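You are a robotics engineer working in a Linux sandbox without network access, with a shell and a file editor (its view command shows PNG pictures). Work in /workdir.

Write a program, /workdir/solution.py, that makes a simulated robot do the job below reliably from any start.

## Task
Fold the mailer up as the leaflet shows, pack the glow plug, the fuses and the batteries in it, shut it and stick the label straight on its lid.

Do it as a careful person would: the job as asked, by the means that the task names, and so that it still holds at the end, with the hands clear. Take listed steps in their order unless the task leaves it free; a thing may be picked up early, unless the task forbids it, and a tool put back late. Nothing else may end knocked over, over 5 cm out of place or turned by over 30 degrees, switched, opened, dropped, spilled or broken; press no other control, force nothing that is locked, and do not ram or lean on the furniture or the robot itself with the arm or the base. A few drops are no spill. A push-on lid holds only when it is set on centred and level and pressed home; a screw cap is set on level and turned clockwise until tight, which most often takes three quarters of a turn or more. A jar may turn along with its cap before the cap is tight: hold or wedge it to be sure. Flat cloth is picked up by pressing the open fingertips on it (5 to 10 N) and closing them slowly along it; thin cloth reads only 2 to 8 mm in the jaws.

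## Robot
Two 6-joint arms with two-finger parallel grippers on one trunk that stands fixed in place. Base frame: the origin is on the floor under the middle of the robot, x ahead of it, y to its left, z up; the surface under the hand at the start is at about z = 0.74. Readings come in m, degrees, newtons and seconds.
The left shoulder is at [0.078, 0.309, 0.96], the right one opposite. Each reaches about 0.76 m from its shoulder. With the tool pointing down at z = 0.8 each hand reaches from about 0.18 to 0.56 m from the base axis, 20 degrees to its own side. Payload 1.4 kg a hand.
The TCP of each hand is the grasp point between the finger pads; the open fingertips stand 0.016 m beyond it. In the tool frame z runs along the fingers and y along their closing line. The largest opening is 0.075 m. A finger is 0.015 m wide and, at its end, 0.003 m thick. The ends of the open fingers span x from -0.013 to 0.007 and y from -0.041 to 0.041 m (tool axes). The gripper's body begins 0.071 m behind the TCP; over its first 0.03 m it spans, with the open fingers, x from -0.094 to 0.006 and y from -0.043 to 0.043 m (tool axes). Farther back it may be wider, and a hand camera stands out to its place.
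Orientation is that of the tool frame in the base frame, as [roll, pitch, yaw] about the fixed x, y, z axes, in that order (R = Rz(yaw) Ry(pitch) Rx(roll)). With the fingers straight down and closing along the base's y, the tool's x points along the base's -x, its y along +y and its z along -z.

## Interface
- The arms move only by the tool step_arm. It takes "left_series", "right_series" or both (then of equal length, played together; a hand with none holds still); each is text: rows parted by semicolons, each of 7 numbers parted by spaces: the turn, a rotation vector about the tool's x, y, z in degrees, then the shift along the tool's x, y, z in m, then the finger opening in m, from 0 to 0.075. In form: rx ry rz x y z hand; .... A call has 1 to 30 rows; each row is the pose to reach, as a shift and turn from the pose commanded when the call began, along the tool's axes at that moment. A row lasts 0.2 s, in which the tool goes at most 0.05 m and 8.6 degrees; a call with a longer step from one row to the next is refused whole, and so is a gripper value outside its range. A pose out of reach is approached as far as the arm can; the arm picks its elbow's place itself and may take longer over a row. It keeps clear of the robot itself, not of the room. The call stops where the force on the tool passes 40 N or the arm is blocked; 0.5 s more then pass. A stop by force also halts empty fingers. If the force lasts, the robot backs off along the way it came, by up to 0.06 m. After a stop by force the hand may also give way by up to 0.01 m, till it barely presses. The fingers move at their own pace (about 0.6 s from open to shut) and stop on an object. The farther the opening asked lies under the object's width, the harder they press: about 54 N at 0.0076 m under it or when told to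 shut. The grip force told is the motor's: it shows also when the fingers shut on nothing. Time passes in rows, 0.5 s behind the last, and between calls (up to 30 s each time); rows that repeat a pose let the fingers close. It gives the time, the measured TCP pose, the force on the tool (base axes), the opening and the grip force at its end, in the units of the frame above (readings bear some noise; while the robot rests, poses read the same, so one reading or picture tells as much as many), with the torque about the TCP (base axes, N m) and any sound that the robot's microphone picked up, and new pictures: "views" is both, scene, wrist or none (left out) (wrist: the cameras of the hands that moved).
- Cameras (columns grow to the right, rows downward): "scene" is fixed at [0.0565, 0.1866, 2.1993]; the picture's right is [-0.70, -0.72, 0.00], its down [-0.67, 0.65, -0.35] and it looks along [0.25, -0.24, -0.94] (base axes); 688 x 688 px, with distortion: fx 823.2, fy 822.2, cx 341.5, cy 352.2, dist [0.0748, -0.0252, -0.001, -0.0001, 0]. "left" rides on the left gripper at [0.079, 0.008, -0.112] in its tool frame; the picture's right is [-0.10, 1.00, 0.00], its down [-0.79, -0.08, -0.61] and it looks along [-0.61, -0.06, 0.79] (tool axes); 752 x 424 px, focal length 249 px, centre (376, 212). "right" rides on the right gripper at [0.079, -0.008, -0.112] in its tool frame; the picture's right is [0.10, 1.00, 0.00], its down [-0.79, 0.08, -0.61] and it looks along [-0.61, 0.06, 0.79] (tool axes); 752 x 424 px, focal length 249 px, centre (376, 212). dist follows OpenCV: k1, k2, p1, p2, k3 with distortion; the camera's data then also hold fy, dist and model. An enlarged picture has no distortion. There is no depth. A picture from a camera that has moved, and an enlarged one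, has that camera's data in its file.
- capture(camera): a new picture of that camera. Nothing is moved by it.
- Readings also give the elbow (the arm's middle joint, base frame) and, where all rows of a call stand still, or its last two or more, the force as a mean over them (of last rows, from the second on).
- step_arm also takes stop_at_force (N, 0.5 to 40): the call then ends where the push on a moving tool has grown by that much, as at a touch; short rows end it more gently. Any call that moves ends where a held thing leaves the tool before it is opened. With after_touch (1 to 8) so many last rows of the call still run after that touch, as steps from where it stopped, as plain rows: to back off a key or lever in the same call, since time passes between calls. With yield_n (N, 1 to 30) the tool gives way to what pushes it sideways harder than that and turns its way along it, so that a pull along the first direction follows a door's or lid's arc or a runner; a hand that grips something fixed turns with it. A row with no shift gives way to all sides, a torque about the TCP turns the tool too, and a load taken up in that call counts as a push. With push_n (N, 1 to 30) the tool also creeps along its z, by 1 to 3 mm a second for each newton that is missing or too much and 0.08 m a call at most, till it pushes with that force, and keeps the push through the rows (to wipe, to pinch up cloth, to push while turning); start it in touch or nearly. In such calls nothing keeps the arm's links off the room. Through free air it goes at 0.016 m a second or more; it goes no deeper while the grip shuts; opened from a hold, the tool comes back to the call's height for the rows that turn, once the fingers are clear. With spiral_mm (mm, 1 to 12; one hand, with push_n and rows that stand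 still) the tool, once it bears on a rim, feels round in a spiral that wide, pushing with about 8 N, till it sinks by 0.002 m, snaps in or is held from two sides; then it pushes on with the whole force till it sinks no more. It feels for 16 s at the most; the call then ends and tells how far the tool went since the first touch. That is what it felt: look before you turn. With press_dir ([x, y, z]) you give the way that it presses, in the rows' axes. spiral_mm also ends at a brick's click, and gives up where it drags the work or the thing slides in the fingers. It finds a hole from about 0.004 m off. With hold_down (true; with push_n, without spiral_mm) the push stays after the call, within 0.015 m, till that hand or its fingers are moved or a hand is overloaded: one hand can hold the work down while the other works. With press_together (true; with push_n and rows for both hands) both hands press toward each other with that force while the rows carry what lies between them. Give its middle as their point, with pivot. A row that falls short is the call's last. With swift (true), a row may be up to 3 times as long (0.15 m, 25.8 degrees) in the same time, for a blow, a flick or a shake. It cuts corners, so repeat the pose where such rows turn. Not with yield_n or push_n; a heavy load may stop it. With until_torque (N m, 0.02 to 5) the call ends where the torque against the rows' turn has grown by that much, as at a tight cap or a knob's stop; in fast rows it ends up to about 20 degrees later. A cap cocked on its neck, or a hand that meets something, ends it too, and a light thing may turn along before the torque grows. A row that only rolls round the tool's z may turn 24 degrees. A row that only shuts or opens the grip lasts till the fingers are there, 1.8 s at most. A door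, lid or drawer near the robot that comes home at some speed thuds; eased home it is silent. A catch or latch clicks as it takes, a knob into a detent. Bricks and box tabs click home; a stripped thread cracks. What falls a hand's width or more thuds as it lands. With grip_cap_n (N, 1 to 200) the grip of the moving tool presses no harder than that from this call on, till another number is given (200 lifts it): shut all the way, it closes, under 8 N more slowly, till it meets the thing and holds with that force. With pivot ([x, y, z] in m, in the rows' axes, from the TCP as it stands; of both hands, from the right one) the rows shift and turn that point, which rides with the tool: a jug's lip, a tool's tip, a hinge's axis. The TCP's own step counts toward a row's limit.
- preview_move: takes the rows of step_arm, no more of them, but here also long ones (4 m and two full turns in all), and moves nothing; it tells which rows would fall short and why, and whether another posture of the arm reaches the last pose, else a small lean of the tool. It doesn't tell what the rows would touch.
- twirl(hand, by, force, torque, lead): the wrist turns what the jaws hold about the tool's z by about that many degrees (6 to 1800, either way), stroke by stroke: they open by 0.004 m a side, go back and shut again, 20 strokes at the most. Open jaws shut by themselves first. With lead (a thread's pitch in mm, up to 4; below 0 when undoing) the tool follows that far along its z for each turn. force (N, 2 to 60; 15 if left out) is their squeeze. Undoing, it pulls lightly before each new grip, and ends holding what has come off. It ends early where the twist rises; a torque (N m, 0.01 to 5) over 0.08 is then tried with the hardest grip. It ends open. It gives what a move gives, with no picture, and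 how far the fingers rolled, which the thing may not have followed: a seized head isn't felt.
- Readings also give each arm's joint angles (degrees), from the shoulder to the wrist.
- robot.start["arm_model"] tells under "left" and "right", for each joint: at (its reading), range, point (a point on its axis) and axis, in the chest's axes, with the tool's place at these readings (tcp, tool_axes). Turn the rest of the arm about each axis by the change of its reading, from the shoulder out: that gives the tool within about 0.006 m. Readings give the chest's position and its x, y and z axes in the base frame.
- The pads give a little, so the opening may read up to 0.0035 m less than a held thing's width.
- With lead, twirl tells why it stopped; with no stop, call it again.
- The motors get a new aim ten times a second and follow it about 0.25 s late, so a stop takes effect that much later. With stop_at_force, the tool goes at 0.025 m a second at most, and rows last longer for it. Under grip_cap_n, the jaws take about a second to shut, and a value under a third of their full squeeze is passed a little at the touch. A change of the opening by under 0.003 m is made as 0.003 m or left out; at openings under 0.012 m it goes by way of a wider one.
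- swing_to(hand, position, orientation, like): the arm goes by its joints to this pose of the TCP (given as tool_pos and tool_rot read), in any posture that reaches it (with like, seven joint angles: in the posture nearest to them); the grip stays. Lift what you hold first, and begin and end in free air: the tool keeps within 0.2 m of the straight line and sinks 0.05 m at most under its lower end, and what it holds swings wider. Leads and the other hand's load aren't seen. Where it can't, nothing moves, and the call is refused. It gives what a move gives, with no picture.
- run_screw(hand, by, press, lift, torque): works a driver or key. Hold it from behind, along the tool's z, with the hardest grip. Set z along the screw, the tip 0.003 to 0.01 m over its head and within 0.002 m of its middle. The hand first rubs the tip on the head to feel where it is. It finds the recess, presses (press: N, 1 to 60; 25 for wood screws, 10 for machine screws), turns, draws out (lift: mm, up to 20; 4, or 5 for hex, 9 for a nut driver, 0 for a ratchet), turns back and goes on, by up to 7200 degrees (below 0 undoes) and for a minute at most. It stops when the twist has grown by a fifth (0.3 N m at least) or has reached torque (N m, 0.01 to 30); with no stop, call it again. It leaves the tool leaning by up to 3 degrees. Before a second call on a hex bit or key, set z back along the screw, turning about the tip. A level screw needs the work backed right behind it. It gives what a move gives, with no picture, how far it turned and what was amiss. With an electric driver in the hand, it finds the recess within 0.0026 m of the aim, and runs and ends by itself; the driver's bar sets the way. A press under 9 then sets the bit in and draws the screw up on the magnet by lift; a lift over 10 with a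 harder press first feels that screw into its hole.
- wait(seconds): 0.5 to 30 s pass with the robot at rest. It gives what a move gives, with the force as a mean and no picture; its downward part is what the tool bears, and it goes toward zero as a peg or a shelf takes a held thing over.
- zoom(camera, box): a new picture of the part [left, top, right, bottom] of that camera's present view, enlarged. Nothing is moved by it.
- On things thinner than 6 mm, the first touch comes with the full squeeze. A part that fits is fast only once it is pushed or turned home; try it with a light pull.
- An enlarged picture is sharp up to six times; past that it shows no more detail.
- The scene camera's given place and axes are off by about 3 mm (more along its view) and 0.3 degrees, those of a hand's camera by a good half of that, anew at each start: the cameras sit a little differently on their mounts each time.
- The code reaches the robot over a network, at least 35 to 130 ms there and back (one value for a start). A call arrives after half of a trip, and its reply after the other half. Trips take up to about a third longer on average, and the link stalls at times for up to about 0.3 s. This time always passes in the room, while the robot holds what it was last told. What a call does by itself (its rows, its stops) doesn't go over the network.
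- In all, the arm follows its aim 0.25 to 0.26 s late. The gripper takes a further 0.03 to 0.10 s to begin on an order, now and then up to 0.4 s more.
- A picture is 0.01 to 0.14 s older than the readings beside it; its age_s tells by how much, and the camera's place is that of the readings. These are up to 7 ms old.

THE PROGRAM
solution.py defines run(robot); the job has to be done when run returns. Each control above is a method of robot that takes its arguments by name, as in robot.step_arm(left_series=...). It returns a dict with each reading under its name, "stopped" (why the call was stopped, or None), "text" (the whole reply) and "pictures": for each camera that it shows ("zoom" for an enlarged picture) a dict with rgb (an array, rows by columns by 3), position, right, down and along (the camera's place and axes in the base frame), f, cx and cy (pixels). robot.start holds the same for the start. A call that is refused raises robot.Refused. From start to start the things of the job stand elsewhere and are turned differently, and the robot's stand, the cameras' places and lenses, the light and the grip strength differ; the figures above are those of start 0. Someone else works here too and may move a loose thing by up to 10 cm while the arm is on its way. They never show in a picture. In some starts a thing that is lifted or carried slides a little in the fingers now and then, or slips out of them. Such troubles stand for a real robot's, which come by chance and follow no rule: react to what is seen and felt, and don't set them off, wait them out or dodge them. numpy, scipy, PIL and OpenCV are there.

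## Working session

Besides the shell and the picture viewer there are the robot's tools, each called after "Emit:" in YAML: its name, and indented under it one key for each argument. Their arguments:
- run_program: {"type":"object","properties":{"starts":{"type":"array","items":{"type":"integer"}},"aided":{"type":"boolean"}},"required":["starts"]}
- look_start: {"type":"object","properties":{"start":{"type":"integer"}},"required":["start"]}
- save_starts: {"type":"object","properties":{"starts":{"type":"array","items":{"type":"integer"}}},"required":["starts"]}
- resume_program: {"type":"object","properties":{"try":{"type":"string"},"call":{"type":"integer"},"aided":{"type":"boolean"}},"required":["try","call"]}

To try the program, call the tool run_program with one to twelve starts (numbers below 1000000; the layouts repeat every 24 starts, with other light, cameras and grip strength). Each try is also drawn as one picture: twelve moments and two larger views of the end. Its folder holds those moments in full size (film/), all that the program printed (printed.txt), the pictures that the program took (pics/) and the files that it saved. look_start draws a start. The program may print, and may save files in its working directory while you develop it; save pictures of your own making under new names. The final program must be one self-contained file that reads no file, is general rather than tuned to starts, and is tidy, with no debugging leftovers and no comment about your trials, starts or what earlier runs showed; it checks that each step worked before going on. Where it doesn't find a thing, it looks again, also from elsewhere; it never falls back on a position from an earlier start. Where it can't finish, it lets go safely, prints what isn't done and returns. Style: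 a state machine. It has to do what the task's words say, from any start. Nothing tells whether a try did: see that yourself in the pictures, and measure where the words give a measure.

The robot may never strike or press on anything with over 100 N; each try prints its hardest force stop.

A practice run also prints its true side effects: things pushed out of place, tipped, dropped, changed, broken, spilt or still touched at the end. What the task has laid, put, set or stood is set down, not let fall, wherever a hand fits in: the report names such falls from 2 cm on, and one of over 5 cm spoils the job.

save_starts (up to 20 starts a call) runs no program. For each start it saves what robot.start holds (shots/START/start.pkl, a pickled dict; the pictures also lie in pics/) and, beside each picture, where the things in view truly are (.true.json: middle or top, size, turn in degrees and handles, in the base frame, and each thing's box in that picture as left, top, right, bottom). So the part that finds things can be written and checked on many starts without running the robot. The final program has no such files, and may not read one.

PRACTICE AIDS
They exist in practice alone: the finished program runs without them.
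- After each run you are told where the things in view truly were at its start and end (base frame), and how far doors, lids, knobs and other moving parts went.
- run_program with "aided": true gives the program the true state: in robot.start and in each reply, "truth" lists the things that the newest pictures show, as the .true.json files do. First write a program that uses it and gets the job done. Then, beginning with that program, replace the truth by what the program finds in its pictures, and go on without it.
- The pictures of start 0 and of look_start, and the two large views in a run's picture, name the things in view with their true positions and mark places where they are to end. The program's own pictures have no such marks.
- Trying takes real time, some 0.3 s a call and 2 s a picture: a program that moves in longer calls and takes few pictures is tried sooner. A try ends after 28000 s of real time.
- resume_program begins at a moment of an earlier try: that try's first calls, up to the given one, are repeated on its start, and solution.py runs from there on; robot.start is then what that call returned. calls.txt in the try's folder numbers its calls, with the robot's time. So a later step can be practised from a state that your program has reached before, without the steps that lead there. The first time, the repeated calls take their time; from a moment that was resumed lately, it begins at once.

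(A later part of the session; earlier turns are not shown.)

```bash
cd /workdir && sed -n 301,600p src/40_skills.py | grep -v "^ *LOG(\|^ *REP("
```

```text
        self.withdraw(90, arm, holder)

    def prise(self, move, aside):
        """Presses on the card, draws the other finger in to a flat panel's edge, and tips the hand back."""
        arm, bend = self.hand[move.sign], move.bend
        bend.first = shifted(bend.first, [aside, 0, 0])
        self.park(self.other(arm))
        self.approach(50, (arm, bend.first))
        T, rest = self.at(bend.first), bend.left_at(move.goal)
        self.rig.play(Path(arm).grip(OPEN).to(shifted(T, UP * 8), rows=3))
        self.rig.settle(arm, shifted(T, UP * 8))
        for _ in range(4):
            self.rig.play(Path(arm).to(T, -UP * 2, rows=2).to(T, -UP * 16, rows=3).dwell())
            self.rig.play(Path(arm).grip(OPEN - 13).dwell(3), grip_cap_n=25)
            bend.first, bend.width = pose(self.where(arm)[:3, 3], bend.first[:3, :3]), arm.width
            path = Path(arm).grip(40).dwell(2)
            for angle in np.linspace(bend.start, move.goal, 8)[1:]:
                path.to(self.at(bend.pose(angle)), -UP * 18)
            self.rig.play(path.dwell(2), grip_cap_n=9)
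            if arm.width > 48:      # the edge has not slipped from the finger
                break
            self.rig.play(Path(arm).by(NO_FORCE, force=-UP * 6).grip(OPEN).dwell(3))
        self.mailer.expect({bend.crease: rest}, UNSURE)
        self.rig.play(Path(arm).to(self.at(bend.pose(rest)), -UP * 4).grip(OPEN).dwell(2))
        self.rig.play(Path(arm).by(self.way(AWAY[bend.panel]) * 4).by(UP * 60), grip_cap_n=200)
        self.look()

    def roll(self, move):
        """Raises a side, rolls it in between the front and the back wall, and draws its tabs into their slots."""
        arm, roll = self.hand[move.sign], move.bend
        self.touch(move)
        self.rig.play(self.follow(arm, roll, roll.start, 90))
        self.set_walls(move, 88)
        self.rig.play(self.follow(arm, roll, 90, 155))
        if any(self.curl(move, goal) for goal in (88, 86.5, 89)):
            self.rig.play(self.follow(arm, roll, 220, move.goal).dwell())
            self.set_walls(move, 90.5)
            self.mailer.expect({roll.crease: 57, roll.top: 50, roll.panel: 62}, UNSURE)
            self.lock(arm, move.sign)
        else:
            self.mailer.expect({roll.crease: min(50, self.angles[roll.crease]), roll.top: 45, roll.panel: 15}, UNSURE)
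        self.rig.play(self.up(arm, 80 if self.tabs[move.sign] else 125))
        self.let_off(move)

    def curl(self, move, goal):
        """Turns the inner wall down between the front and the back wall, set to this angle. Tells whether it has passed.

        If these lean in, it lands on them; if they lean out, their ears stand in its way.
        """
        arm, roll = self.hand[move.sign], move.bend
        for _ in range(2):
            self.mailer.expect({name: roll.angles(155)[name] for name in (roll.crease, roll.top, roll.panel)}, 10)
            self.mailer.expect({SIDES[move.sign] + ear: 90 for ear in (' front ear', ' back ear')}, 5)
            self.look()
            if self.angles[roll.crease] < 70:
                return False
            if max(abs(self.angles[name] - goal) for name in WALLS) < 2:
                break
            self.set_walls(move, goal)
        self.rig.play(self.follow(arm, roll, 155, 220).dwell(2))
        if self.where(arm)[2, 3] < roll.pose(220)[2, 3] + 13:
            return True
        self.rig.play(Path(arm).grip(roll.opening(155)).to(self.at(roll.pose(155)), rows=4))
        return False

    def lock(self, arm, sign):
        """Fingers astride a rolled side work at it until its tabs click home, and open."""
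        place = np.minimum(arm.true_pose()[:3, 3], [np.inf, np.inf, 20])
        for pinch in (8, 6, 10, 5, 8):
            self.squeeze(arm, sign, place)
            if 4 < arm.width < 11:
                self.mailer.expect(double_wall(sign), 0)
                if self.tabs[sign] + self.rig.clicks < 2:
                    self.draw_down(arm, pinch)
            if arm.width < 4 or self.rig.clicks:
                break
            path = Path(arm).to(arm.true_pose()).grip(arm.width + 6).dwell()
            self.rig.play(path.by(UP * (20 - path.pose[2, 3]), step=5).dwell() if path.pose[2, 3] > 27 else path)
        self.count_tabs(sign)
        self.rig.play(Path(arm).to(arm.true_pose(), rows=2).grip(arm.width + 22).dwell(2), grip_cap_n=200)

    def count_tabs(self, sign):
        """Puts the clicks down to a side's tabs. Two of them lock it, and two locked sides the walls between them."""
        self.tabs[sign] += self.rig.clicks
        self.rig.clicks = 0
        if self.tabs[sign]:
            self.mailer.know(double_wall(sign), 3 * (self.tabs[sign] < 2))
        if min(self.tabs[1], self.tabs[-1]) >= 2:
            self.mailer.know(dict.fromkeys(WALLS, 90), 0)

    def squeeze(self, arm, sign, place):
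        """Shuts a double wall. The hand rocks outward meanwhile, which lifts the tabs over the base."""
        inward, outward, upright = (pose(place, self.way(leaning(31, lean, sign))) for lean in (-7, 4, 0))
        self.rig.play(Path(arm).to(inward, step=10).grip(0).dwell(2).to(outward, rows=3).dwell().to(upright).dwell(), grip_cap_n=25)

    def draw_down(self, arm, pinch):
        """Grips a shut double wall so lightly that the fingers slide down it, and take the inner wall along."""
        self.rig.play(Path(arm).to(arm.true_pose()).grip(arm.width + 4).dwell())
        self.rig.play(Path(arm).grip(0).dwell(4), grip_cap_n=pinch)
        self.rig.play(Path(arm).by(-UP * 2, force=-UP * 21, rows=5).dwell())

    def seat(self, arm, sign, y):
        """Presses a double wall down by its top, which drives its tabs home."""
        T = standing(leaning(28, 0, sign), sign * 88.5, y, WALL + 1)
        self.approach(85, (arm, T))
        self.hold(arm, T, 18)
        self.rig.play(Path(arm).dwell(3))
        self.count_tabs(sign)
        self.withdraw(85, arm)

    def relock(self, arm, sign):
        """Takes a double wall between the fingers again, and works at its tabs."""
        T = pose([sign * 88, 0, 20], leaning(31, 0, sign))
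        self.approach(85, (arm, T))
        self.rig.play(Path(arm).grip(36).dwell(3).to(self.at(T), step=15))
        self.lock(arm, sign)
        self.withdraw(90, arm)

    def crease_flap(self, arm, holder, sign):
        """Takes the flap between the fingers and turns it over as far as the wrist allows."""
        def grasp(lid, flap):
            return self.at(on_flap({**self.angles, 'lid': lid, 'flap': flap}, sign))

        def through(*stages):
            path = Path(arm)
            for lid, flap in between(stages):
                path.to(grasp(lid, flap))
            return path

        T = on_flap(self.angles, sign)
        self.approach(80, (arm, shifted(T, -T[:3, 2] * 55)), (holder, on_wall(-sign)))
        self.hold(holder, on_wall(-sign), 20)
        start = self.angles['lid'], self.angles['flap']
        self.pinch(arm, on_flap(self.angles, sign), 52)
        far = next((flap for flap in range(104, 60, -2) if arm.solve(grasp(-14, flap + 4), arm.aim)[1] < 1), 60)
        self.rig.play(through(start, (-14, far)).dwell(2))
        self.rig.wait(2)
        self.rig.play(through((-14, far), (0, KEPT * far)))
        self.unpinch(arm)
        self.mailer.expect({'flap': KEPT * far, 'lid': 0}, UNSURE)
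        self.withdraw(90, holder)

    def astride(self, arm, sign, panel, *stages):
        """The path through stages of lid angle, flap angle, the hand's lean, its opening, and its push along the lid and down."""
        path = Path(arm)
        for lid, flap, lean, opening, along, down in between(stages):
            T = on_corner({**self.angles, 'lid': lid, 'flap': flap}, sign, lean, opening, panel)
            path.grip(opening).to(self.at(T), self.way([0, sin(lid), -cos(lid)]) * along - UP * down)
        return path

    def tuck(self, arm, holder, sign):
        """Pinches the corner of lid and flap, and brings it down so that the flap goes in behind the front wall."""
        def over(height):
            return shifted(on_corner(self.angles, sign, 11 + height / 3, 50, 'flap'), UP * height)

        self.approach(85, (arm, over(30)), (holder, on_wall(-sign)))
        self.hold(holder, on_wall(-sign), 20)
        lid, flap = self.angles['lid'], self.angles['flap']
        self.rig.play(Path(arm).grip(50).to(self.at(over(15)), rows=3))
        self.rig.settle(arm, self.at(over(15)), 2)
        self.rig.play(Path(arm).to(self.at(over(0)), -UP, rows=2))
        low = 76, FLAP_STOP, 42, 39, 3.5, 3
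        lids = np.maximum([5, 8, 14, 24, 45], lid - np.array([4, 7, 8, 6, 0]))
        leans = np.interp(lids, [5, 14, 24, 45, 76], [10, 3, 0, 15, 42])
        stages = zip(lids, (flap + 15, 95, FLAP_STOP, FLAP_STOP, FLAP_STOP), leans, (50, 50, 44, 39, 39), (5, 6, 7, 7, 5), (0, 0, 0, 0, 1))
        self.rig.play(self.astride(arm, sign, 'flap', (lid, flap, 11, 50, 1, 0), *stages, low), grip_cap_n=15)
        if gap(arm.true_pose(), arm.forward(arm.aim))[0] > 25:
            self.wings_enough = max(self.wings_enough, min(self.angles[side + ' wing'] for side in SIDES.values()) + 3)
            raise Trouble('a wing does not go in')
        self.rig.play(self.up(holder, 110))
        self.rig.play(self.astride(arm, sign, 'lid', low, (77, 105, 18, 42, 0, 3), (80, 95, 15, 58, 0, 4), (91, 90, 15, 58, 0, 14)).dwell(3), grip_cap_n=200)
        self.rig.play(self.up(arm, 140))
        self.mailer.expect({'lid': 88, 'flap': 90}, UNSURE)
        self.review()

    def passable(self, arm, poses):
        """These poses, up to the first in which a hand cannot work on the mailer."""
        def fits(T):
            home, X = arm.points[0] - T[:3, 3], arm.body(T, UPPER_POINTS)
            return (abs(wrap(bearing(T[:3, 0]) - bearing(home))) < 120 and np.linalg.norm(home[:2]) < 575
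                    and X[:, 2].min() > 15 and shelf_distance(X) > 30 and self.room(arm.body(T)) > 12
                    and all(arm.posture(step) is not None for step in (T, raised(T, 90))))

        return list(takewhile(fits, poses))

    def trail(self, arm, spot, course):
        """The poses in which a fingertip can follow a spot of the mailer along a course, as far as it can."""
        places, best = [apply(M, spot) for M in course], []
        places = list(takewhile(lambda place: place[0] > self.near and np.linalg.norm((place - arm.points[0])[:2]) < 590, places))
        if len(places) < 2:
            return best
        home = bearing(arm.points[0] - places[0])
        for lean, camera in product((22, 36, 10, 50), (0, 50 * arm.side, -50 * arm.side, 95 * arm.side, -95 * arm.side)):
            poses = [standing(attitude(home + camera, (home, lean)), *place) for place in places]
            if len(best) < len(poses) and self.passable(arm, [poses[len(best)]]) and self.clearance(arm, poses[:1], UPPER_POINTS) > 12:
                best = max(best, self.passable(arm, poses), key=len)
        return best

    def land(self, *tracks):
        """Sets shut fingers down, with care, at the starts of their tracks, and presses."""
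        self.rig.play(*[Path(arm).grip(0).to(shifted(track[0], UP * 12), rows=3) for arm, track in tracks])
        for arm, track in tracks:
            self.rig.settle(arm, shifted(track[0], UP * 12), 2)
        self.rig.play(*[Path(arm).to(track[0], -UP * 2, rows=2).to(track[0], -UP * DRAG, rows=3).dwell() for arm, track in tracks])

    def haul(self, *tracks, down=0.0):
        """Hands follow their tracks in step, pressing down with this force, and make up for their lag in the end."""
        paths = [Path(arm) for arm, _ in tracks]
        for path, (_, track) in zip(paths, tracks):
            for A, B in zip(track, track[1:]):
                step = (B - A)[:3, 3]
                path.to(B, down * (0.5 * step / max(np.linalg.norm(step), 8) - UP), 45, rows=2)
        self.rig.play(*[path.dwell() for path in paths])
        for _ in range(2):
            lags = [(arm, (track[-1] - arm.true_pose())[:3, 3] * [1, 1, 0]) for arm, track in tracks]
            if not 5 < max(np.linalg.norm(lag) for _, lag in lags) < 40:
                break
            self.rig.play(*[Path(arm).by(lag, force=arm.force, rows=2).dwell() for arm, lag in lags])

    def lift_off(self, *arms):
        """Hands that have slid something relax where they are, and rise."""
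        self.rig.play(*[Path(arm).to(arm.true_pose(), rows=3).by(UP * 80) for arm in arms])

    def reach_for(self, *tracks):
        """Takes hands above the starts of their tracks. Tells whether the mailer still lies where it did, and the tracks as they now lie."""
        before = self.mailer.M
        self.approach(90, *[(arm, inv(before) @ track[0]) for arm, track in tracks])
        if max(gap(before, self.mailer.M)) > 20:
            return []
        return [(arm, [self.at(inv(before) @ T) for T in track]) for arm, track in tracks]

    def steer(self, course):
        """Takes the mailer by its front wall along a course of poses, as far as one grip reaches."""
        tracks = [(arm, self.passable(arm, [M @ on_front(self.angles, camera, 18, 15) for M in course]))
                  for camera in (0, 180) for arm in self.nearest_first()]
        arm, track = longest(tracks)
        G = inv(course[0]) @ track[0]
        self.park(self.other(arm), beyond=track)
        if self.reach_for((arm, track)):
            self.pinch(arm, G, force=20)
            held, start = shifted(G, (self.where(arm) - G)[:3, 3] * [1, 1, 0]), arm.true_pose()
            self.haul((arm, [M @ held for M in course[:len(track)]]))
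            self.mailer.follow(held[:3, 3], arm.true_pose()[:3, 3], turn_of((arm.true_pose() @ inv(start))[:3, :3])[2])
            self.unpinch(arm)
            self.look()

    def slide(self, course):
        """Slides the mailer along a straight course with a fingertip, as far as it reaches."""
        spots = sorted(flat_spots(self.angles), key=lambda spot: np.linalg.norm(spot - MIDDLE[:3, 3]))[:6]
        arm, track = longest((arm, self.trail(arm, spot, course)) for spot in spots for arm in self.nearest_first())
        self.park(self.other(arm), beyond=track)
        self.drag_mailer((arm, track))

    def swivel(self, course):
        """Turns the mailer along a course with a fingertip of each hand, as far as they reach. Tells whether they do at all."""
        def clear(ends):
            lines = [np.linspace(arm.points[0], T[:3, 3], 12)[:, :2] for arm, T in zip(arms, ends)]
            return apart(*lines) > 170 and apart(*[arm.body(T) for arm, T in zip(arms, ends)]) > 60

        def leverage(steps):
            return (len(steps) - 1) * gap(*steps[0])[0] if steps else 0

        arms, best = (self.left, self.right), []
        pairs = product(*[[self.trail(arm, spot, course[:9]) for spot in flat_spots(self.angles)] for arm in arms])
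        for steps in sorted((list(zip(*pair)) for pair in pairs), key=leverage, reverse=True):
            if leverage(steps) > leverage(best):
                best = max(best, list(takewhile(clear, steps)), key=leverage)
        if best:
            self.drag_mailer(*zip(arms, zip(*best)))
        return bool(best)

    def drag_mailer(self, *tracks):
        """Fingertips drag the mailer along their tracks. It slips a little under them."""
        if tracks := self.reach_for(*tracks):
            self.land(*tracks)
            before = np.array([arm.true_pose()[:3, 3] for arm, _ in tracks])
            self.haul(*tracks, down=DRAG)
            after = before + 0.8 * ([arm.true_pose()[:3, 3] for arm, _ in tracks] - before)
            twist = wrap(bearing(after[-1] - after[0]) - bearing(before[-1] - before[0]))
            self.mailer.follow(apply(inv(self.mailer.M), before.mean(0)), after.mean(0), twist)
            self.lift_off(*[arm for arm, _ in tracks])
            self.look()
```

```bash
cd /workdir && cat src/45_goods.py src/50_plan.py | grep -v "^ *LOG(\|^ *REP("
```

```text
# ---------------------------------------------------------------- handling the cartons and the label

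GENTLE = 12     # the grip on a carton
OVERVIEW = pose([0, -25, 95], attitude(180, (180, 12), (-90, 16)))
LABEL_POINTS = np.array([(x, 0, z) for x in (-35, 0, 35) for z in (35, 65)])      # on the label in the fingers
PLACES_TO_SEARCH = [(470, 300), (290, 230), (290, 470), (480, 500), (660, 380), (620, 140)]      # on a hand's own side


def peeling(style):
    """The hand's poses and openings, in the label's frame, stage by stage.

    It looks at the label twice, gets one finger under its free end, lifts that, shuts on it and peels it off.
    """
    def lower_finger_at(tip, opening):
        return pose(tip + across * opening / 2, R), opening

    camera, lean, tilt = style
    R = attitude(camera, (0, lean), (-90, tilt))
    down, across = np.array([0, sin(tilt), -cos(tilt)]), np.array([0, cos(tilt), sin(tilt)])
    grasp, under = np.array([0, -28, 1]), [0, -42, 0] + 17 * down
    return [[(pose(grasp + UP * up - R[:, 2] * back, R), 54)] for back, up in ((40, 42), (28, 9))] + [
        [lower_finger_at(under - 11 * across, 54)],
        [lower_finger_at(under, 54)] + [lower_finger_at(grasp, opening) for opening in (54, 44, 34, 24, 14)],
        [(pose(grasp + v, R), 0) for v in ([0, 0, 0], [0, 0, 15], [0, -8, 35], [0, -30, 62], [0, -42, 100])]]


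def laying(style):
    """The poses that lay the label on the lid, far end first. It bends askew over fingertips that lean."""
    camera, lean, _ = style
    return [flat_pose(0, 0, lean * abs(lean) / 400)
            @ pose([0, 44 - 67 * cos(slope), LID + 1 + 67 * sin(slope)], attitude(camera, (0, lean), (-90, tilt)))
            for slope, tilt in ((49, 45), (35, 48), (20, 50), (4, 52))]


def on_label(x, y):
    return standing(attitude(180, (180, 50)), x, y, LID)


def stood_off(T):
    """The pose from which a hand's camera has a good view of what it is to grasp in this one."""
    return shifted(T, UP * 30 - T[:3, 2] * 55)


BESIDE_LABEL = standing(leaning(25, 30, 1), 70, 0, LID)


class Packer(Worker):
    """Handles the cartons, with the left hand, and the label, with the right one. Their poses are in the base frame."""

    def __init__(self, robot):
        super().__init__(robot)
        self.load = None        # the carton in the left hand, and the hand's pose for setting it on the table

    def spot(self, thing, picture):
        """Notes where a picture just taken shows a thing, and tells whether it does."""
        C = self.mailer.camera(picture)
        T = thing.sight(picture, C)
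        if T is None or not (180 < T[0, 3] < 850 and abs(T[1, 3]) < 680) or picture.camera != 'scene' and gap(C, T)[0] > 600:
            return False
        thing.T = T @ flat_pose(0, 0, 180) if thing is not self.label and thing.T is not None and T[:3, 0] @ thing.T[:3, 0] < 0 else T
        return True

    def viewpoint(self, arm, place):
        """A free pose from which a hand's camera has this place in the middle of its view, or None."""
        home = bearing(arm.points[0] - place)
        for lean, camera in product((0, 15, 30, 45), (0, 50, -50)):
            R = attitude(home + camera, (home, lean))
            T = pose(place - R[:, 2] * 180, R)
            if arm.posture(T) is not None and self.clearance(arm, [T]) > 25:
                return T
        return None

    def find(self, *things):
        """Seeks things from where the cameras are, and then searches for those that do not show."""
        for camera in ('scene',) + HANDS:
            if things:
                picture = self.rig.picture(camera)
                things = [thing for thing in things if not self.spot(thing, picture)]
        for thing in things:
            self.search(thing)

    def search(self, thing):
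        """Takes a hand's camera over the place where a thing was last seen, and then all over the table, until it shows."""
        arm = self.right if thing is self.label else self.left
        places = [] if thing.T is None else [thing.T[:3, 3]]
        for place in places + [np.array([x, y * arm.side, thing.height]) for x, y in PLACES_TO_SEARCH]:
            if (T := self.viewpoint(arm, place)) is not None:
                self.go((arm, T), height=120)
                if any(self.spot(thing, self.rig.picture(camera)) for camera in (arm.name, 'scene')):
                    return
        raise Trouble('the %s cannot be found' % thing.name)

    def close_in(self, arm, thing, T, opening, height=100):
        """Takes a hand to a pose near a thing and looks at it from there. Tells whether it lies where it was thought to.

        What twice shows only from further off is taken to lie where it shows from there.
        """
        before = thing.T
        self.go((arm, T), height=height)
        self.rig.play(Path(arm).grip(opening).dwell(3 if opening else 1))
        thing.overlooked = 0 if self.spot(thing, self.rig.picture(arm.name)) else thing.overlooked + 1
        if thing.overlooked % 3:
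            self.rig.play(self.up(arm, height))
            self.search(thing)
            return False
        return gap(before, thing.T)[0] < 35 and gap(before, thing.T)[1] < 15

    def dragging(self, carton, way):
        """The poses in which shut fingers can drag a carton along a way, or None."""
        arm = self.left
        home = bearing(arm.points[0] - way[0][:3, 3])
        for lean in (15, 0, 30, 42, 54):
            for camera in (0, 50, -50, 95, -95):
                R = attitude(home + camera, (home, lean))
                poses = [standing(R, *T[:2, 3], carton.size[2]) for T in way]
                keys = [raised(poses[0], 80), *poses[::3], poses[-1], raised(poses[-1], 80)]
                if (all(arm.posture(T) is not None and shelf_distance(arm.body(T)) > 30 for T in keys)
                        and self.clearance(arm, keys, UPPER_POINTS, carton) > 14):
                    return poses
        return None

    def drag(self, carton, poses):
        """Slides a carton over the table with a fingertip that passes these poses."""
        arm, before = self.left, carton.T
        if not self.close_in(arm, carton, raised(poses[0], 75), 0):
            return
        poses = [shifted(T, (carton.T - before)[:3, 3] * [1, 1, 0]) for T in poses]
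        self.land((arm, poses))
        start = arm.true_pose()
        self.haul((arm, poses), down=DRAG)
        carton.T = shifted(carton.T, (arm.true_pose() - start)[:3, 3] * [1, 1, 0])
        self.lift_off(arm)
        if not self.spot(carton, self.rig.picture(arm.name)):
            self.find(carton)

    def carton_grasp(self, carton, *places):
        """The best grasp, in its own frame, on a carton in all of these poses; or None if there is none."""
        arm, found = self.left, []
        fingers = np.vstack([finger_points(carton.size[1] + 22)[::3], HAND_POINTS])
        for lean in carton.leans:
            for camera in (0, 180):
                G = standing(attitude(camera, (camera, lean)), 0, 0, 4 - carton.height)
                poses = [shifted(T @ G, UP * z) for T in places for z in (0, 40, 90)] + [stood_off(places[0] @ G)]
                if all(arm.posture(step) is not None for step in poses):
                    found.append((min(self.clearance(arm, poses, fingers, carton), 14), -len(found), G))
        return max(found)[2] if found and max(found)[0] > 6 else None

    def pick(self, carton, G, rest):
        """Takes hold of a carton. rest is the pose in which it is to be set down if it does not go into the mailer."""
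        arm, width = self.left, carton.size[1]
        if not self.close_in(arm, carton, stood_off(carton.T @ G), width + 24):
            return
        T = carton.T @ G
        for z in (22, 0):
            self.rig.play(Path(arm).to(shifted(T, UP * z), rows=3))
            self.rig.settle(arm, shifted(T, UP * z), 2)
        self.rig.play(Path(arm).grip(0).dwell(6), grip_cap_n=GENTLE)
        if abs(arm.width - width + 1) > 5:
            raise Trouble('the fingers missed the %s' % carton.name)
        arm.shape = np.vstack([HAND_POINTS, apply(inv(G), carton.corners)])
        self.load, carton.T = (carton, rest @ G), None

    def unload(self, T):
        """Lowers the carton in the hand the last of the way to a pose, and opens the fingers."""
        arm, (carton, _) = self.left, self.load
        self.rig.play(Path(arm).to(T, step=8).by(NO_FORCE, force=-UP * 1.5).dwell(), loaded=True)
        self.rig.play(Path(arm).to(arm.true_pose()).grip(carton.size[1] + 7).dwell(2))
        self.load, arm.shape = None, HAND_POINTS

    def put_back(self):
        """Sets the carton in the hand down on the table: at its place, or where there is room near it."""
        arm = self.left
        places = [shifted(self.load[1], [x, y, 0]) for y in (0, 60, 120) for x in (0, -60, 60) if y + self.load[1][1, 3] < 530]
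        places = [T for T in places if all(arm.posture(shifted(T, UP * z)) is not None for z in (0, 40))]
        T = max(places or [self.load[1]], key=lambda T: min(10, self.clearance(arm, [T, shifted(T, UP * 40)])))
        self.go((arm, shifted(T, UP * 40)), height=48, loaded=True)
        self.unload(T)
        self.rig.play(self.up(arm, 90))

    def set_in(self):
        """Sets the carton in the hand down at its place in the mailer."""
        arm, (carton, _) = self.left, self.load
        upper = np.vstack([finger_points(carton.size[1] + 6)[400:], UPPER_POINTS])

        def over(T, z):
            return shifted(T, [0, -max(0, z - 26) / 3, z])

        berths = [shifted(T, UP * (CARD + 1 - (arm.shape @ T[2, :3]).min())) for T in carton.berths()]
        T = max(berths, key=lambda T: min(7, self.clearance(arm, [self.at(over(T, z)) for z in range(0, 81, 10)], upper)))
        self.approach(90, (arm, over(T, 80)), loaded=True)
        for z in (62, 26):
            self.rig.play(Path(arm).to(self.at(over(T, z)), step=12), loaded=True)
            self.rig.settle(arm, self.at(over(T, z)), 2.5, 2)
        self.unload(self.at(T))
        self.rig.play(Path(arm).to(self.at(over(T, 26)), step=13).to(self.at(over(T, 85))))

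    def inspect(self):
        """Looks into the mailer, notes which cartons are in it, and tells the pose of the front one if it shows well."""
        self.approach(0, (self.left, OVERVIEW))
        picture = self.rig.picture('left')
        C = inv(self.mailer.M) @ self.mailer.camera(picture)
        for carton in self.cartons:
            carton.packed = carton.shows_inside(picture, C)
        T = self.cartons[0].sight(picture, pose(-UP * CARD) @ C)
        return T

    def nudge(self, T):
        """Pushes the carton that has this pose in the mailer towards the front wall."""
        arm, x, y = self.left, np.clip(T[0, 3], -15, 15), min(T[1, 3] + 21, 22)
        behind = standing(attitude(180, (180, 12), (-90, np.interp(y, [0, 18], [20, 28]))), x, y, CARD + 4)
        pushed = standing(attitude(180, (180, 12), (-90, 13)), x, -15, CARD + 4)
        self.rig.play(Path(arm).to(self.at(shifted(behind, [0, -14, 70]))).to(self.at(shifted(behind, UP * 28)), step=14))
        self.rig.settle(arm, self.at(shifted(behind, UP * 28)), 2)
        self.rig.play(Path(arm).to(self.at(behind), step=8).dwell().to(self.at(pushed), step=6))
        self.rig.settle(arm, self.at(pushed), 3, 2)
        self.rig.play(Path(arm).by(self.way([0, 7, 0])).by(UP * 25).to(self.at(OVERVIEW)))

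    def peel(self, style):
        """Takes the label by its free end and peels it off the feeder. Tells whether it has come off."""
        def through(stage, step):
            path = Path(arm)
            for T, opening in stage:
                path.grip(opening).to(label.T @ T, step=step)
            return path

        arm, label = self.right, self.label
        far, near, astride, taking, lifting = peeling(style)
        if not self.close_in(arm, label, label.T @ far[0][0], far[0][1], 150):
            return False
        self.rig.play(through(near, 12))
        self.spot(label, self.rig.picture(arm.name))
        self.rig.play(through(astride, 12))
        self.rig.settle(arm, label.T @ astride[0][0], 2)
        self.rig.play(through(taking, 5), grip_cap_n=200)
        self.rig.play(through(lifting[:1], 4).dwell(3))
        self.rig.play(through(lifting[1:], 8))
        picture = self.rig.picture(arm.name)
        if Label(on_feeder=False).sight(picture, self.mailer.camera(picture)) is not None:
            return False
        arm.shape = np.vstack([HAND_POINTS, LABEL_POINTS])
        return True

    def lay(self, style):
        """Lays the label in the fingers on the lid, and lets it go while the other hand holds it down."""
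        arm, holder, poses = self.right, self.left, laying(style)
        self.rig.play(self.up(arm, 160))
        self.approach(0, (arm, shifted(poses[0], UP * 45)), (holder, shifted(on_label(-100, 45), UP * 60)))
        self.rig.play(Path(arm).to(self.at(shifted(poses[0], UP * 8)), rows=3))
        self.rig.settle(arm, self.at(shifted(poses[0], UP * 8)))
        for T in poses:
            self.rig.play(Path(arm).to(self.at(T), step=6))
        self.rig.play(Path(holder).to(self.at(shifted(on_label(-8, 36), UP * 25))))
        self.hold(holder, on_label(-8, 36), 6)
        across = arm.true_pose()[:3, 1]
        path = Path(arm).grip(16).by(8 * across * np.sign(across[2]), rows=2).dwell(2)
        self.rig.play(path.by(self.way([0, -30, 0]), step=6).by(self.way([30, -20, 40])))
        arm.shape = HAND_POINTS

    def smooth(self):
        """Strokes the label down from end to end, while the other hand holds the mailer."""
        arm, holder = self.left, self.right
        self.rig.play(self.up(arm, 85))
        self.approach(85, (arm, on_label(3, 35)), (holder, BESIDE_LABEL))
        self.hold(holder, BESIDE_LABEL, 16)
        self.hold(arm, on_label(3, 35), 7)
        self.rig.play(Path(arm).to(self.at(on_label(3, -36)), self.way([0, -0.5, -7]), step=10).dwell())
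        self.withdraw(120, arm, holder)

    def label_on_lid(self):
        """The label's pose in the mailer's frame as the cameras show it on the lid, or None."""
        for camera in HANDS + ('scene',):
            picture = self.rig.picture(camera)
            T = Label(LID, on_feeder=False).sight(picture, inv(self.mailer.M) @ self.mailer.camera(picture))
            if T is not None and np.linalg.norm(T[:2, 3]) < 90:
                return T
        return None


# ---------------------------------------------------------------- room to work in

CLOSING_PLACE = flat_pose(420, -10, -90)
AMPLE, ENOUGH = 24, 11              # the margin that a move is planned with, and that it is still made with


def legs(*stops):
    """Poses, close together, that lead from each stop to the next."""
    poses = [stops[0]]
    for A, B in zip(stops, stops[1:]):
        distance, angle = gap(A, B)
        poses += [blend(A, B, t) for t in np.linspace(0, 1, int(np.ceil(max(distance / 22, angle / 6) - 0.05)) + 1)[1:]]
    return poses


def card_points(angles, poses):
    """Points on the edges of the mailer in each of these poses."""
    X = edge_places(angles, slice(None, None, 4), np.zeros(len(EDGE_PANEL[::4])))[0]
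    return np.array([apply(M, X) for M in poses])


class Planner(Packer):
    """Finds the places at which the mailer can be worked on, and the ways to get it there and the cartons out of the way."""

    def __init__(self, robot):
        super().__init__(robot)
        self.side = 1           # where the lid lies while the front and the back wall are raised
        self.sites = {}         # by the name of a move: the mailer's place for it, and the points that it sweeps

    def swept(self, M, keys, angles):
        return np.vstack([self.hand[sign].body(M @ T) for sign, T in keys] + [card_points(angles, [M])[0]])

    def margin(self, M, keys, angles=None):
        """How well hands reach these poses with the mailer at M, and keep off the shelf and the feeder."""
        margins = []
        for sign, T in keys:
            arm = self.hand[sign]
            q = arm.posture(M @ T)
            if q is None:
                return -100
            margins.append(3 * np.minimum(q - arm.low, arm.high - q).min())
        X = self.swept(M, keys, angles or self.angles)
        return min(*margins, shelf_distance(X), self.label.distance(X).min())

    def site(self, moves, places, start):
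        """The place at which the most of these moves can be made in a row, and their number."""
        def merit(M):
            margins = []
            for move in moves:
                margins.append(self.margin(M, move.keys, move.bend.rest))
                if margins[-1] < AMPLE:
                    break
            good = [margin for margin in margins if margin >= AMPLE]
            distance, angle = gap(start, M)
            return len(good), min(good + [45] if good else margins) - distance / 12 - angle

        (count, _), M = max(((merit(M), M) for M in places), key=lambda entry: entry[0])
        return M, max(count, 1)

    def plan(self):
        """Chooses the mailer's places for all moves up to the rolled sides."""
        M = self.mailer.M
        self.near, self.far = min(self.near, M[0, 3] - 30), max(self.far, card_points(self.angles, [M])[..., 0].max() + 5)
        options = []
        for side in (1, -1):
            moves, angles = rehearse(self.angles, lambda angles: wall_move(angles, side, self.front_enough))
            places = [flat_pose(405, y, 90 - 90 * side) for y in range(-80, 161, 20)]
            first, count = self.site(moves, places, M) if moves else (M, 0)
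            options.append(((count, -gap(M, first)[1]), side, moves, places))
        _, self.side, moves, places = max(options, key=lambda option: option[0])
        if moves:
            angles['back'] = min(angles['back'], 57)        # the lid's weight draws it back
        stages = [(moves, places), (rehearse(angles, lambda angles: ear_move(angles) or side_move(angles))[0],
                                    [flat_pose(x, y, -90) for x in (400, 420) for y in range(40, 201, 20)])]
        for moves, places in stages:
            while moves:
                goal, count = self.site(moves, places, M)
                way = card_points(moves[0].bend.rest, self.course(M, goal, moves[0].bend.rest)).reshape(-1, 3)
                for move in moves[:count]:
                    X = np.vstack([way, self.swept(goal, move.keys, move.bend.rest)])
                    self.sites[move.name], way = (goal, X[X[:, 2] < 50]), way[:0]
                M, moves = goal, moves[count:]

    def course(self, M, goal, angles):
        """The mailer's poses on its way to a goal. Without a handle it slides or turns, and turns only where there is room."""
        def about(pivot):
            return [T @ inv(MIDDLE) for T in legs(start, pose(pivot, start[:3, :3]), pose(pivot, end[:3, :3]), end)]

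        if has_handle(angles):
            return legs(M, goal)
        start, end = M @ MIDDLE, goal @ MIDDLE
        distance, angle = gap(M, goal)
        if angle < (12 if distance > 25 else 4):
            return legs(M, shifted(M, (goal - M)[:3, 3]))
        pivots = [T[:3, 3] for T in (start, end) if 380 < T[0, 3] < 475 and -60 < T[1, 3] < 170]
        options = []
        for pivot in pivots + [(x, y, 0) for x in (390, 415, 440, 465) for y in range(-40, 161, 25)]:
            poses = about(pivot)
            X = card_points(angles, poses)
            lack = (np.maximum(0, 28 - self.label.distance(X).min(1)) + np.maximum(0, X[..., 0].max(1) - self.far)
                    + np.maximum(0, 160 - X[..., 0].min(1)))
            slides = [np.linalg.norm(T[:3, 3] - pivot) > 14 for T in (start, end)]
            options.append((len(poses) + 12 * sum(slides) + lack.sum() / 2, poses if slides[0] else about(start[:3, 3])))
        return min(options, key=lambda option: option[0])[1]

    def in_the_way(self, X):
        return [carton for carton in self.cartons if not carton.packed and carton.T is not None and carton.distance(X).min() < 24]

    def way_out(self, carton, zone, later):
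        """What it costs to get a carton out of a zone, and better out of a later one too; and the action that does it.

        It is dragged, or lifted if another one lies in its way.
        """
        card = card_points(self.angles, [self.mailer.M])[0]
        others = np.vstack([other.rim() for other in self.cartons if other is not carton and other.T is not None] + [UP * 1000])
        least = [min(limit, carton.distance(X).min() - 1) for X, limit in ((card, 6), (others, 12))]
        options = []
        for x in range(int(np.clip(carton.T[0, 3], 310, 365)), 580, 22):
            for y in range(170, 525, 22):
                way = legs(carton.T, pose([x, y, carton.height], carton.T[:3, :3]))
                near = [np.array([carton.distance(X, T).min() for T in way]) for X in (card, others)]
                if len(way) > 1 and near[0].min() >= max(least[0], 0.5):
                    lacks = [(38 - carton.distance(X, way[-1]).min()) * weight for X, weight in ((zone, 30), (later, 5), (others, 10))]
                    blocked = near[1].min() < least[1]
                    options.append((22 * len(way) + np.maximum(lacks, 0).sum() + 300 * blocked, blocked, way))
        for cost, blocked, way in sorted(options, key=lambda option: option[0])[:40]:
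            if blocked and (G := self.carton_grasp(carton, carton.T, way[-1])) is not None:
                return cost, lambda: self.pick(carton, G, way[-1])
            if self.carton_grasp(carton, way[-1]) is not None and (poses := self.dragging(carton, way)):
                return cost + 300 * blocked, lambda: self.drag(carton, poses)
        return np.inf, None

    def label_plan(self, tried):
        """The way of holding the label, and the mailer's place, that leave the most room for peeling and laying it.

        The ways that have been tried in vain count for less.
        """
        M, options = self.mailer.M, []
        places = [M] + [pose([425, y, 0], M[:3, :3]) for y in (0, -45, -90, -130)]
        for style in [(camera, lean, tilt) for tilt in (56, 45, 35) for camera in (180, 0) for lean in (0, 20, -20, 40, -40)]:
            poses = [self.label.T @ stage[end][0] for stage in peeling(style) for end in (0, -1)]
            postures = [self.right.posture(T) for T in poses]
            if any(q is None for q in postures):
                continue
            reach = min(3 * np.minimum(postures - self.right.low, self.right.high - postures).min(),
                        shelf_distance(np.vstack([self.right.body(T, HAND_POINTS * [1, 1.35, 1]) for T in poses])))
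            keys = [(1, T) for T in laying(style)[::3] + [shifted(laying(style)[0], UP * 45), BESIDE_LABEL]]
            keys += [(-1, T) for T in (on_label(3, 35), on_label(3, -36), shifted(on_label(3, 35), UP * 60))]
            hands = apart(self.left.body(M @ on_label(-8, 36)), self.right.body(M @ laying(style)[-1]))
            for place in places:
                merit = min(reach, self.margin(place, keys), hands - 25, 30) - gap(M, place)[0] / 25 - abs(style[1]) / 8 - (56 - style[2]) ** 2 / 40
                options.append((merit - 3 * tried.count(style), style, place))
        if not options:
            raise Trouble('the label is out of reach')
        return max(options, key=lambda option: option[0])[1:]
```

```bash
cd /workdir && cat src/60_job.py | grep -v "^ *LOG(\|^ *REP("
```

```text
# ---------------------------------------------------------------- the job

class GiveUp(Exception):
    """A step has failed too often."""


class Job(Planner):
    """The state machine. Each state does one thing and names the next state; take_stock goes by what has been seen."""

    def __init__(self, robot):
        super().__init__(robot)
        self.attempts = Counter()
        self.wanted = None          # the course on which the mailer is to be moved
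        self.leeway = 1             # scales how far the mailer may lie from where it is wanted
        self.cramped = False        # whether the hands have found no room to turn it
        self.blocking = None        # the cartons to be moved, and the zone that they are to leave
        self.inspected = False
        self.packing = False        # whether a carton in the hand is on its way into the mailer
        self.styles = []            # the ways in which the label has been taken, the present one last
        self.label_state = 'on the feeder'

    def run(self):
        state = 'survey'
        try:
            while state != 'done':
                state = self.step(state)
        except GiveUp as reason:
            print('Stopped:', reason)
            self.leave()
        for _, work in self.undone():
            print('Not done:', work)

    def step(self, state):
        try:
            return getattr(self, state)()
        except (Trouble, ValueError, self.rig.robot.Refused) as trouble:
            self.leeway = 0.4 if isinstance(trouble, OutOfReach) else self.leeway
            self.attempt('trouble in ' + state, 8, str(trouble))
            return 'recover'

    def attempt(self, name, limit, reason='it does not succeed'):
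        """Counts an attempt at something, and tells how many went before."""
        self.attempts[name] += 1
        if self.attempts[name] > limit:
            raise GiveUp('%s: %s' % (name, reason))
        return self.attempts[name] - 1

    def undone(self):
        """The states whose work is not done, in their order, each with its work."""
        angles, shut = self.angles, self.angles['lid'] > 80
        steps = [('raise_walls', 'raising the front and the back wall', wall_move(angles, self.side, self.front_enough)),
                 ('fold_ears', 'folding the ears in', ear_move(angles)),
                 ('seat_tabs', 'pressing the tabs home', self.unseated()),
                 ('roll_sides', 'rolling the side walls in', side_move(angles)),
                 ('pack', 'packing the goods', not all(carton.packed for carton in self.cartons)),
                 ('fold_wings', 'folding the wings of the lid', not shut and wing_move(angles, self.wings_enough)),
                 ('fold_flap', 'folding the tuck flap', not shut and angles['flap'] < 42),
                 ('shut_lid', 'shutting the lid', not shut),
                 ('peel_label', 'peeling the label off', self.label_state == 'on the feeder'),
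                 ('lay_label', 'laying the label on the lid', self.label_state in ('on the feeder', 'in the hand')),
                 ('smooth_label', 'sticking the label down straight', self.label_state != 'stuck')]
        return [(state, work) for state, work, pending in steps if pending]

    def unseated(self):
        return [sign for sign in SIDES if rolled(self.angles, sign) and self.tabs[sign] < 2]

    def take_stock(self):
        if self.load:
            return 'set_carton_in' if self.packing and self.lies_at(CLOSING_PLACE, 50, 14) else 'put_carton_back'
        return (self.undone() + [('finish', '')])[0][0]

    # -------- getting ready

    def survey(self):
        pictures = {name: Picture(data, name, self.rig.arms.get(name)) for name, data in self.rig.robot.start['pictures'].items()}
        self.mailer.place(450, 0, 0)
        self.mailer.place(*self.mailer.search(pictures['scene'], (450, 0, 0), 200, 180), 6, 3)
        self.mailer.observe(pictures['scene'])
        self.mailer.observe(pictures['left'], pictures['right'])
        for thing in self.things:
            self.spot(thing, pictures['scene'])
        for arm in self.hand.values():
            self.rig.swing_to(arm, arm.posture(pose([330, 250 * arm.side, 170], attitude(150 * arm.side))))
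        self.look()
        return 'lay_plan'

    def lay_plan(self):
        missing = [thing for thing in self.things if thing.T is None]
        if missing:
            self.find(*missing)
            self.park(self.left, self.right)
        self.plan()
        return 'take_stock'

    def head_for(self, goal, X=None):
        """The state that brings the mailer nearer to a goal, or clears the way there and the points X of cartons."""
        self.wanted = self.course(self.mailer.M, goal, self.angles)
        zone = card_points(self.angles, self.wanted).reshape(-1, 3)
        return self.clear(zone if X is None else np.vstack([zone, X])) or 'move_mailer'

    def clear(self, zone):
        """The state that clears a zone of cartons, or None if there are none in it."""
        self.blocking = self.in_the_way(zone), zone
        return 'move_carton' if self.blocking[0] else None

    def move_carton(self):
        self.attempt('moving the cartons', 24)
        (cartons, zone), self.packing = self.blocking, False
        later = np.vstack([zone] + [X for name, (_, X) in self.sites.items() if name not in self.attempts and not self.inspected])
        _, action = min([self.way_out(carton, zone, later) for carton in cartons], key=lambda way: way[0])
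        if action is None:
            raise Trouble('the %s cannot be moved' % cartons[0].name)
        if self.right.true_pose()[1, 3] > -150:
            self.park(self.right)
        action()
        return 'take_stock'

    def move_mailer(self):
        self.attempt('moving the mailer', 20)
        course = self.wanted
        self.leeway = max(self.leeway, 1) + 0.25 if len(course) < 4 else 1
        if len(course) < 2:
            return 'take_stock'
        turns = [gap(A, B)[1] > 0.1 for A, B in zip(course, course[1:])]
        leg = course[:(turns + [not turns[0]]).index(not turns[0]) + 1]
        if has_handle(self.angles):
            self.steer(course)
        elif turns[0]:
            self.cramped = not self.swivel(leg)
        else:
            self.slide(leg)
        return 'take_stock'

    def lies_at(self, goal, distance, angle):
        """Whether the mailer lies within these bounds of a goal. Small corrections widen them, and a lack of reach narrows them."""
        return (gap(self.mailer.M, goal) < np.array([distance, angle]) * self.leeway).all()

    def make_room(self, move):
        """The state that makes room for a move, or None if it can be made where the mailer lies."""
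        if move.name not in self.sites:
            return 'lay_plan'
        M, (goal, swept) = self.mailer.M, self.sites[move.name]
        if self.cramped:
            goal, _ = self.site([move], [pose([x, y, 0], M[:3, :3]) for x in (385, 405, 425) for y in range(-80, 201, 20)], M)
            self.sites[move.name], self.cramped = (goal, swept), False
        if self.margin(goal, move.keys) < 3 and self.attempt('planning ' + move.name, np.inf) < 1:
            return 'lay_plan'
        needed = 0 if self.lies_at(goal, 12, 5) else ENOUGH / min(self.leeway, 1)
        if self.lies_at(goal, 6, 4) or self.lies_at(goal, np.inf, 13) and self.margin(M, move.keys) > needed:
            return self.clear(self.swept(M, move.keys, self.angles))
        return self.head_for(goal, self.swept(goal, move.keys, self.angles))

    def make_ready_to_close(self):
        """The state that brings the mailer to where it is packed and shut, or None if it is there."""
        return None if self.lies_at(CLOSING_PLACE, 20, 7) or self.angles['lid'] > 25 else self.head_for(CLOSING_PLACE)

    # -------- folding

    def make(self, move):
        if state := self.make_room(move):
            return state
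        before = self.attempt(move.name, 5)
        if isinstance(move.bend, Roll):
            self.roll(move)
        elif isinstance(move.bend, Prise):
            self.prise(move, (0, 12, -12)[before % 3])
        else:
            self.fold(move)
        return self.check(move)

    def check(self, move):
        """Takes a second look at a crease that does not clearly show the angle that a move was to leave it at."""
        crease = move.bend.crease
        if abs(self.angles[crease] - move.bend.outcome(move.goal)[crease]) > 14 or self.mailer.doubt[crease] > 5:
            self.review(crease)
        return 'take_stock'

    def raise_walls(self):
        move = wall_move(self.angles, self.side, self.front_enough)
        if move.bend.crease == 'front' and self.attempts[move.name] > 2:
            self.front_enough = 55
        return self.make(move)

    def fold_ears(self):
        self.front_enough = 45      # handling the mailer lets the wall sag
        return self.make(ear_move(self.angles))

    def roll_sides(self):
        return self.make(side_move(self.angles))

    def seat_tabs(self):
        """Tabs that have not been heard to click are pressed home. If they stay silent throughout, they were home."""
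        sign = self.unseated()[0]
        before = self.attempt('the tabs on the ' + SIDES[sign], 9)
        if before == 3:
            self.relock(self.hand[sign], sign)
        else:
            self.seat(self.hand[sign], sign, (0, -26, 10)[before % 3])
        if before >= 6 and rolled(self.angles, sign):
            self.tabs[sign] = 2
            self.count_tabs(sign)
        return 'take_stock'

    # -------- packing

    def pack(self):
        if state := self.make_ready_to_close():
            return state
        loose = [carton for carton in self.cartons if not carton.packed]
        if not self.inspected or any(carton.T is None for carton in loose):
            self.park(self.left)
            self.go((self.right, self.at(shifted(on_wall(1), [60, -10, 90]))))
            self.find(*loose)
            self.inspected = True
        next_ones = loose[:1] if loose[0].in_front else loose
        for carton in next_ones:
            G = self.carton_grasp(carton, carton.T)
            if G is not None:
                self.attempt('picking up the ' + carton.name, 8)
                self.packing = True
                self.pick(carton, G, carton.T)
                return 'take_stock'
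        self.blocking = next_ones, card_points(self.angles, [self.mailer.M])[0]
        return 'move_carton'

    def set_carton_in(self):
        self.set_in()
        return 'check_packing'

    def put_carton_back(self):
        carton = self.load[0]
        self.put_back()
        self.find(carton)
        return 'take_stock'

    def check_packing(self):
        T = self.inspect()
        alone = not any(carton.packed for carton in self.cartons[1:])
        if T is not None and self.cartons[0].packed and alone and T[1, 3] > -24 and self.attempt('making room inside', 9) < 3:
            self.nudge(T)
            return 'check_packing'
        for carton in self.cartons:
            carton.T = None if carton.packed else carton.T
        return 'take_stock'

    # -------- shutting and labelling

    def fold_wings(self):
        if state := self.make_ready_to_close():
            return state
        move = wing_move(self.angles, self.wings_enough)
        if self.attempt(move.name, 7) % 2:
            self.wings_enough -= 3
        self.fold(move)
        return self.check(move)

    def fold_flap(self):
        if state := self.make_ready_to_close():
            return state
        self.attempt('folding the flap', 4)
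        self.review('flap')
        self.crease_flap(self.right, self.left, 1)
        return 'take_stock'

    def shut_lid(self):
        if state := self.make_ready_to_close():
            return state
        self.attempt('shutting the lid', 4)
        self.tuck(self.right, self.left, 1)
        return 'take_stock'

    def peel_label(self):
        style, place = self.label_plan(self.styles)
        if not self.lies_at(place, 20, 5):
            return self.head_for(place)
        self.attempt('peeling the label', 6)
        self.styles.append(style)
        self.park(self.left)
        if self.peel(style):
            self.label_state = 'in the hand'
        return 'take_stock'

    def lay_label(self):
        self.attempt('laying the label', 3)
        self.lay(self.styles[-1])
        self.label_state = 'on the lid'
        return 'take_stock'

    def smooth_label(self):
        self.attempt('smoothing the label', 2, 'it is not seen to lie straight on the lid')
        self.smooth()
        T = self.label_on_lid()
        if T is not None and abs(wrap(bearing(T[:3, 0]), 180)) < 10:
            self.label_state = 'stuck'
        return 'take_stock'

    def finish(self):
        self.park(self.left, self.right)
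        self.look()
        return 'take_stock' if self.undone() else 'done'

    # -------- when something has gone wrong

    def let_go(self, arm):
        """A hand that carries nothing eases off, opens if it grips the card, and backs away along its fingers."""
        path = Path(arm).to(arm.true_pose(), rows=2, within=np.inf)
        if arm.width > 1:
            path.grip(max(arm.opening, arm.width + 20)).dwell(3)
        back = np.clip(230 - path.pose[2, 3], 0, 85)
        self.rig.play(path.by(back * (UP / 4 - path.pose[:3, 2]), within=np.inf), grip_cap_n=200)
        self.rig.play(self.up(arm, 110))

    def recover(self):
        """Gets the hands clear and looks at everything afresh."""
        if self.load:
            self.rig.play(Path(self.left).grip(0).dwell(5), grip_cap_n=GENTLE)
            if self.left.width < 5:
                self.load, self.left.shape = None, HAND_POINTS
        busy = [self.left] * bool(self.load) + [self.right] * (self.label_state == 'in the hand')
        for arm in self.hand.values():
            if arm not in busy:
                self.let_go(arm)
        self.mailer.disturb(10, 4)
        self.review(*[name for name in WALLS + ('lid', 'flap') if self.angles['back'] > 8])
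        if not self.sites:
            return 'lay_plan'
        if self.load:
            return 'take_stock'
        if self.inspected and not all(carton.packed for carton in self.cartons):
            self.inspected = False
            return 'check_packing'
        self.find(*[carton for carton in self.cartons if not carton.packed])
        return 'take_stock'

    def leave(self):
        """Sets down what is held, and takes the hands away."""
        try:
            if self.load:
                self.put_back()
            for arm in self.hand.values():
                self.let_go(arm)
            self.park(self.left, self.right)
        except (Trouble, self.rig.robot.Refused) as trouble:
            print('The hands are not clear:', trouble)


def run(robot):
    Job(robot).run()
```

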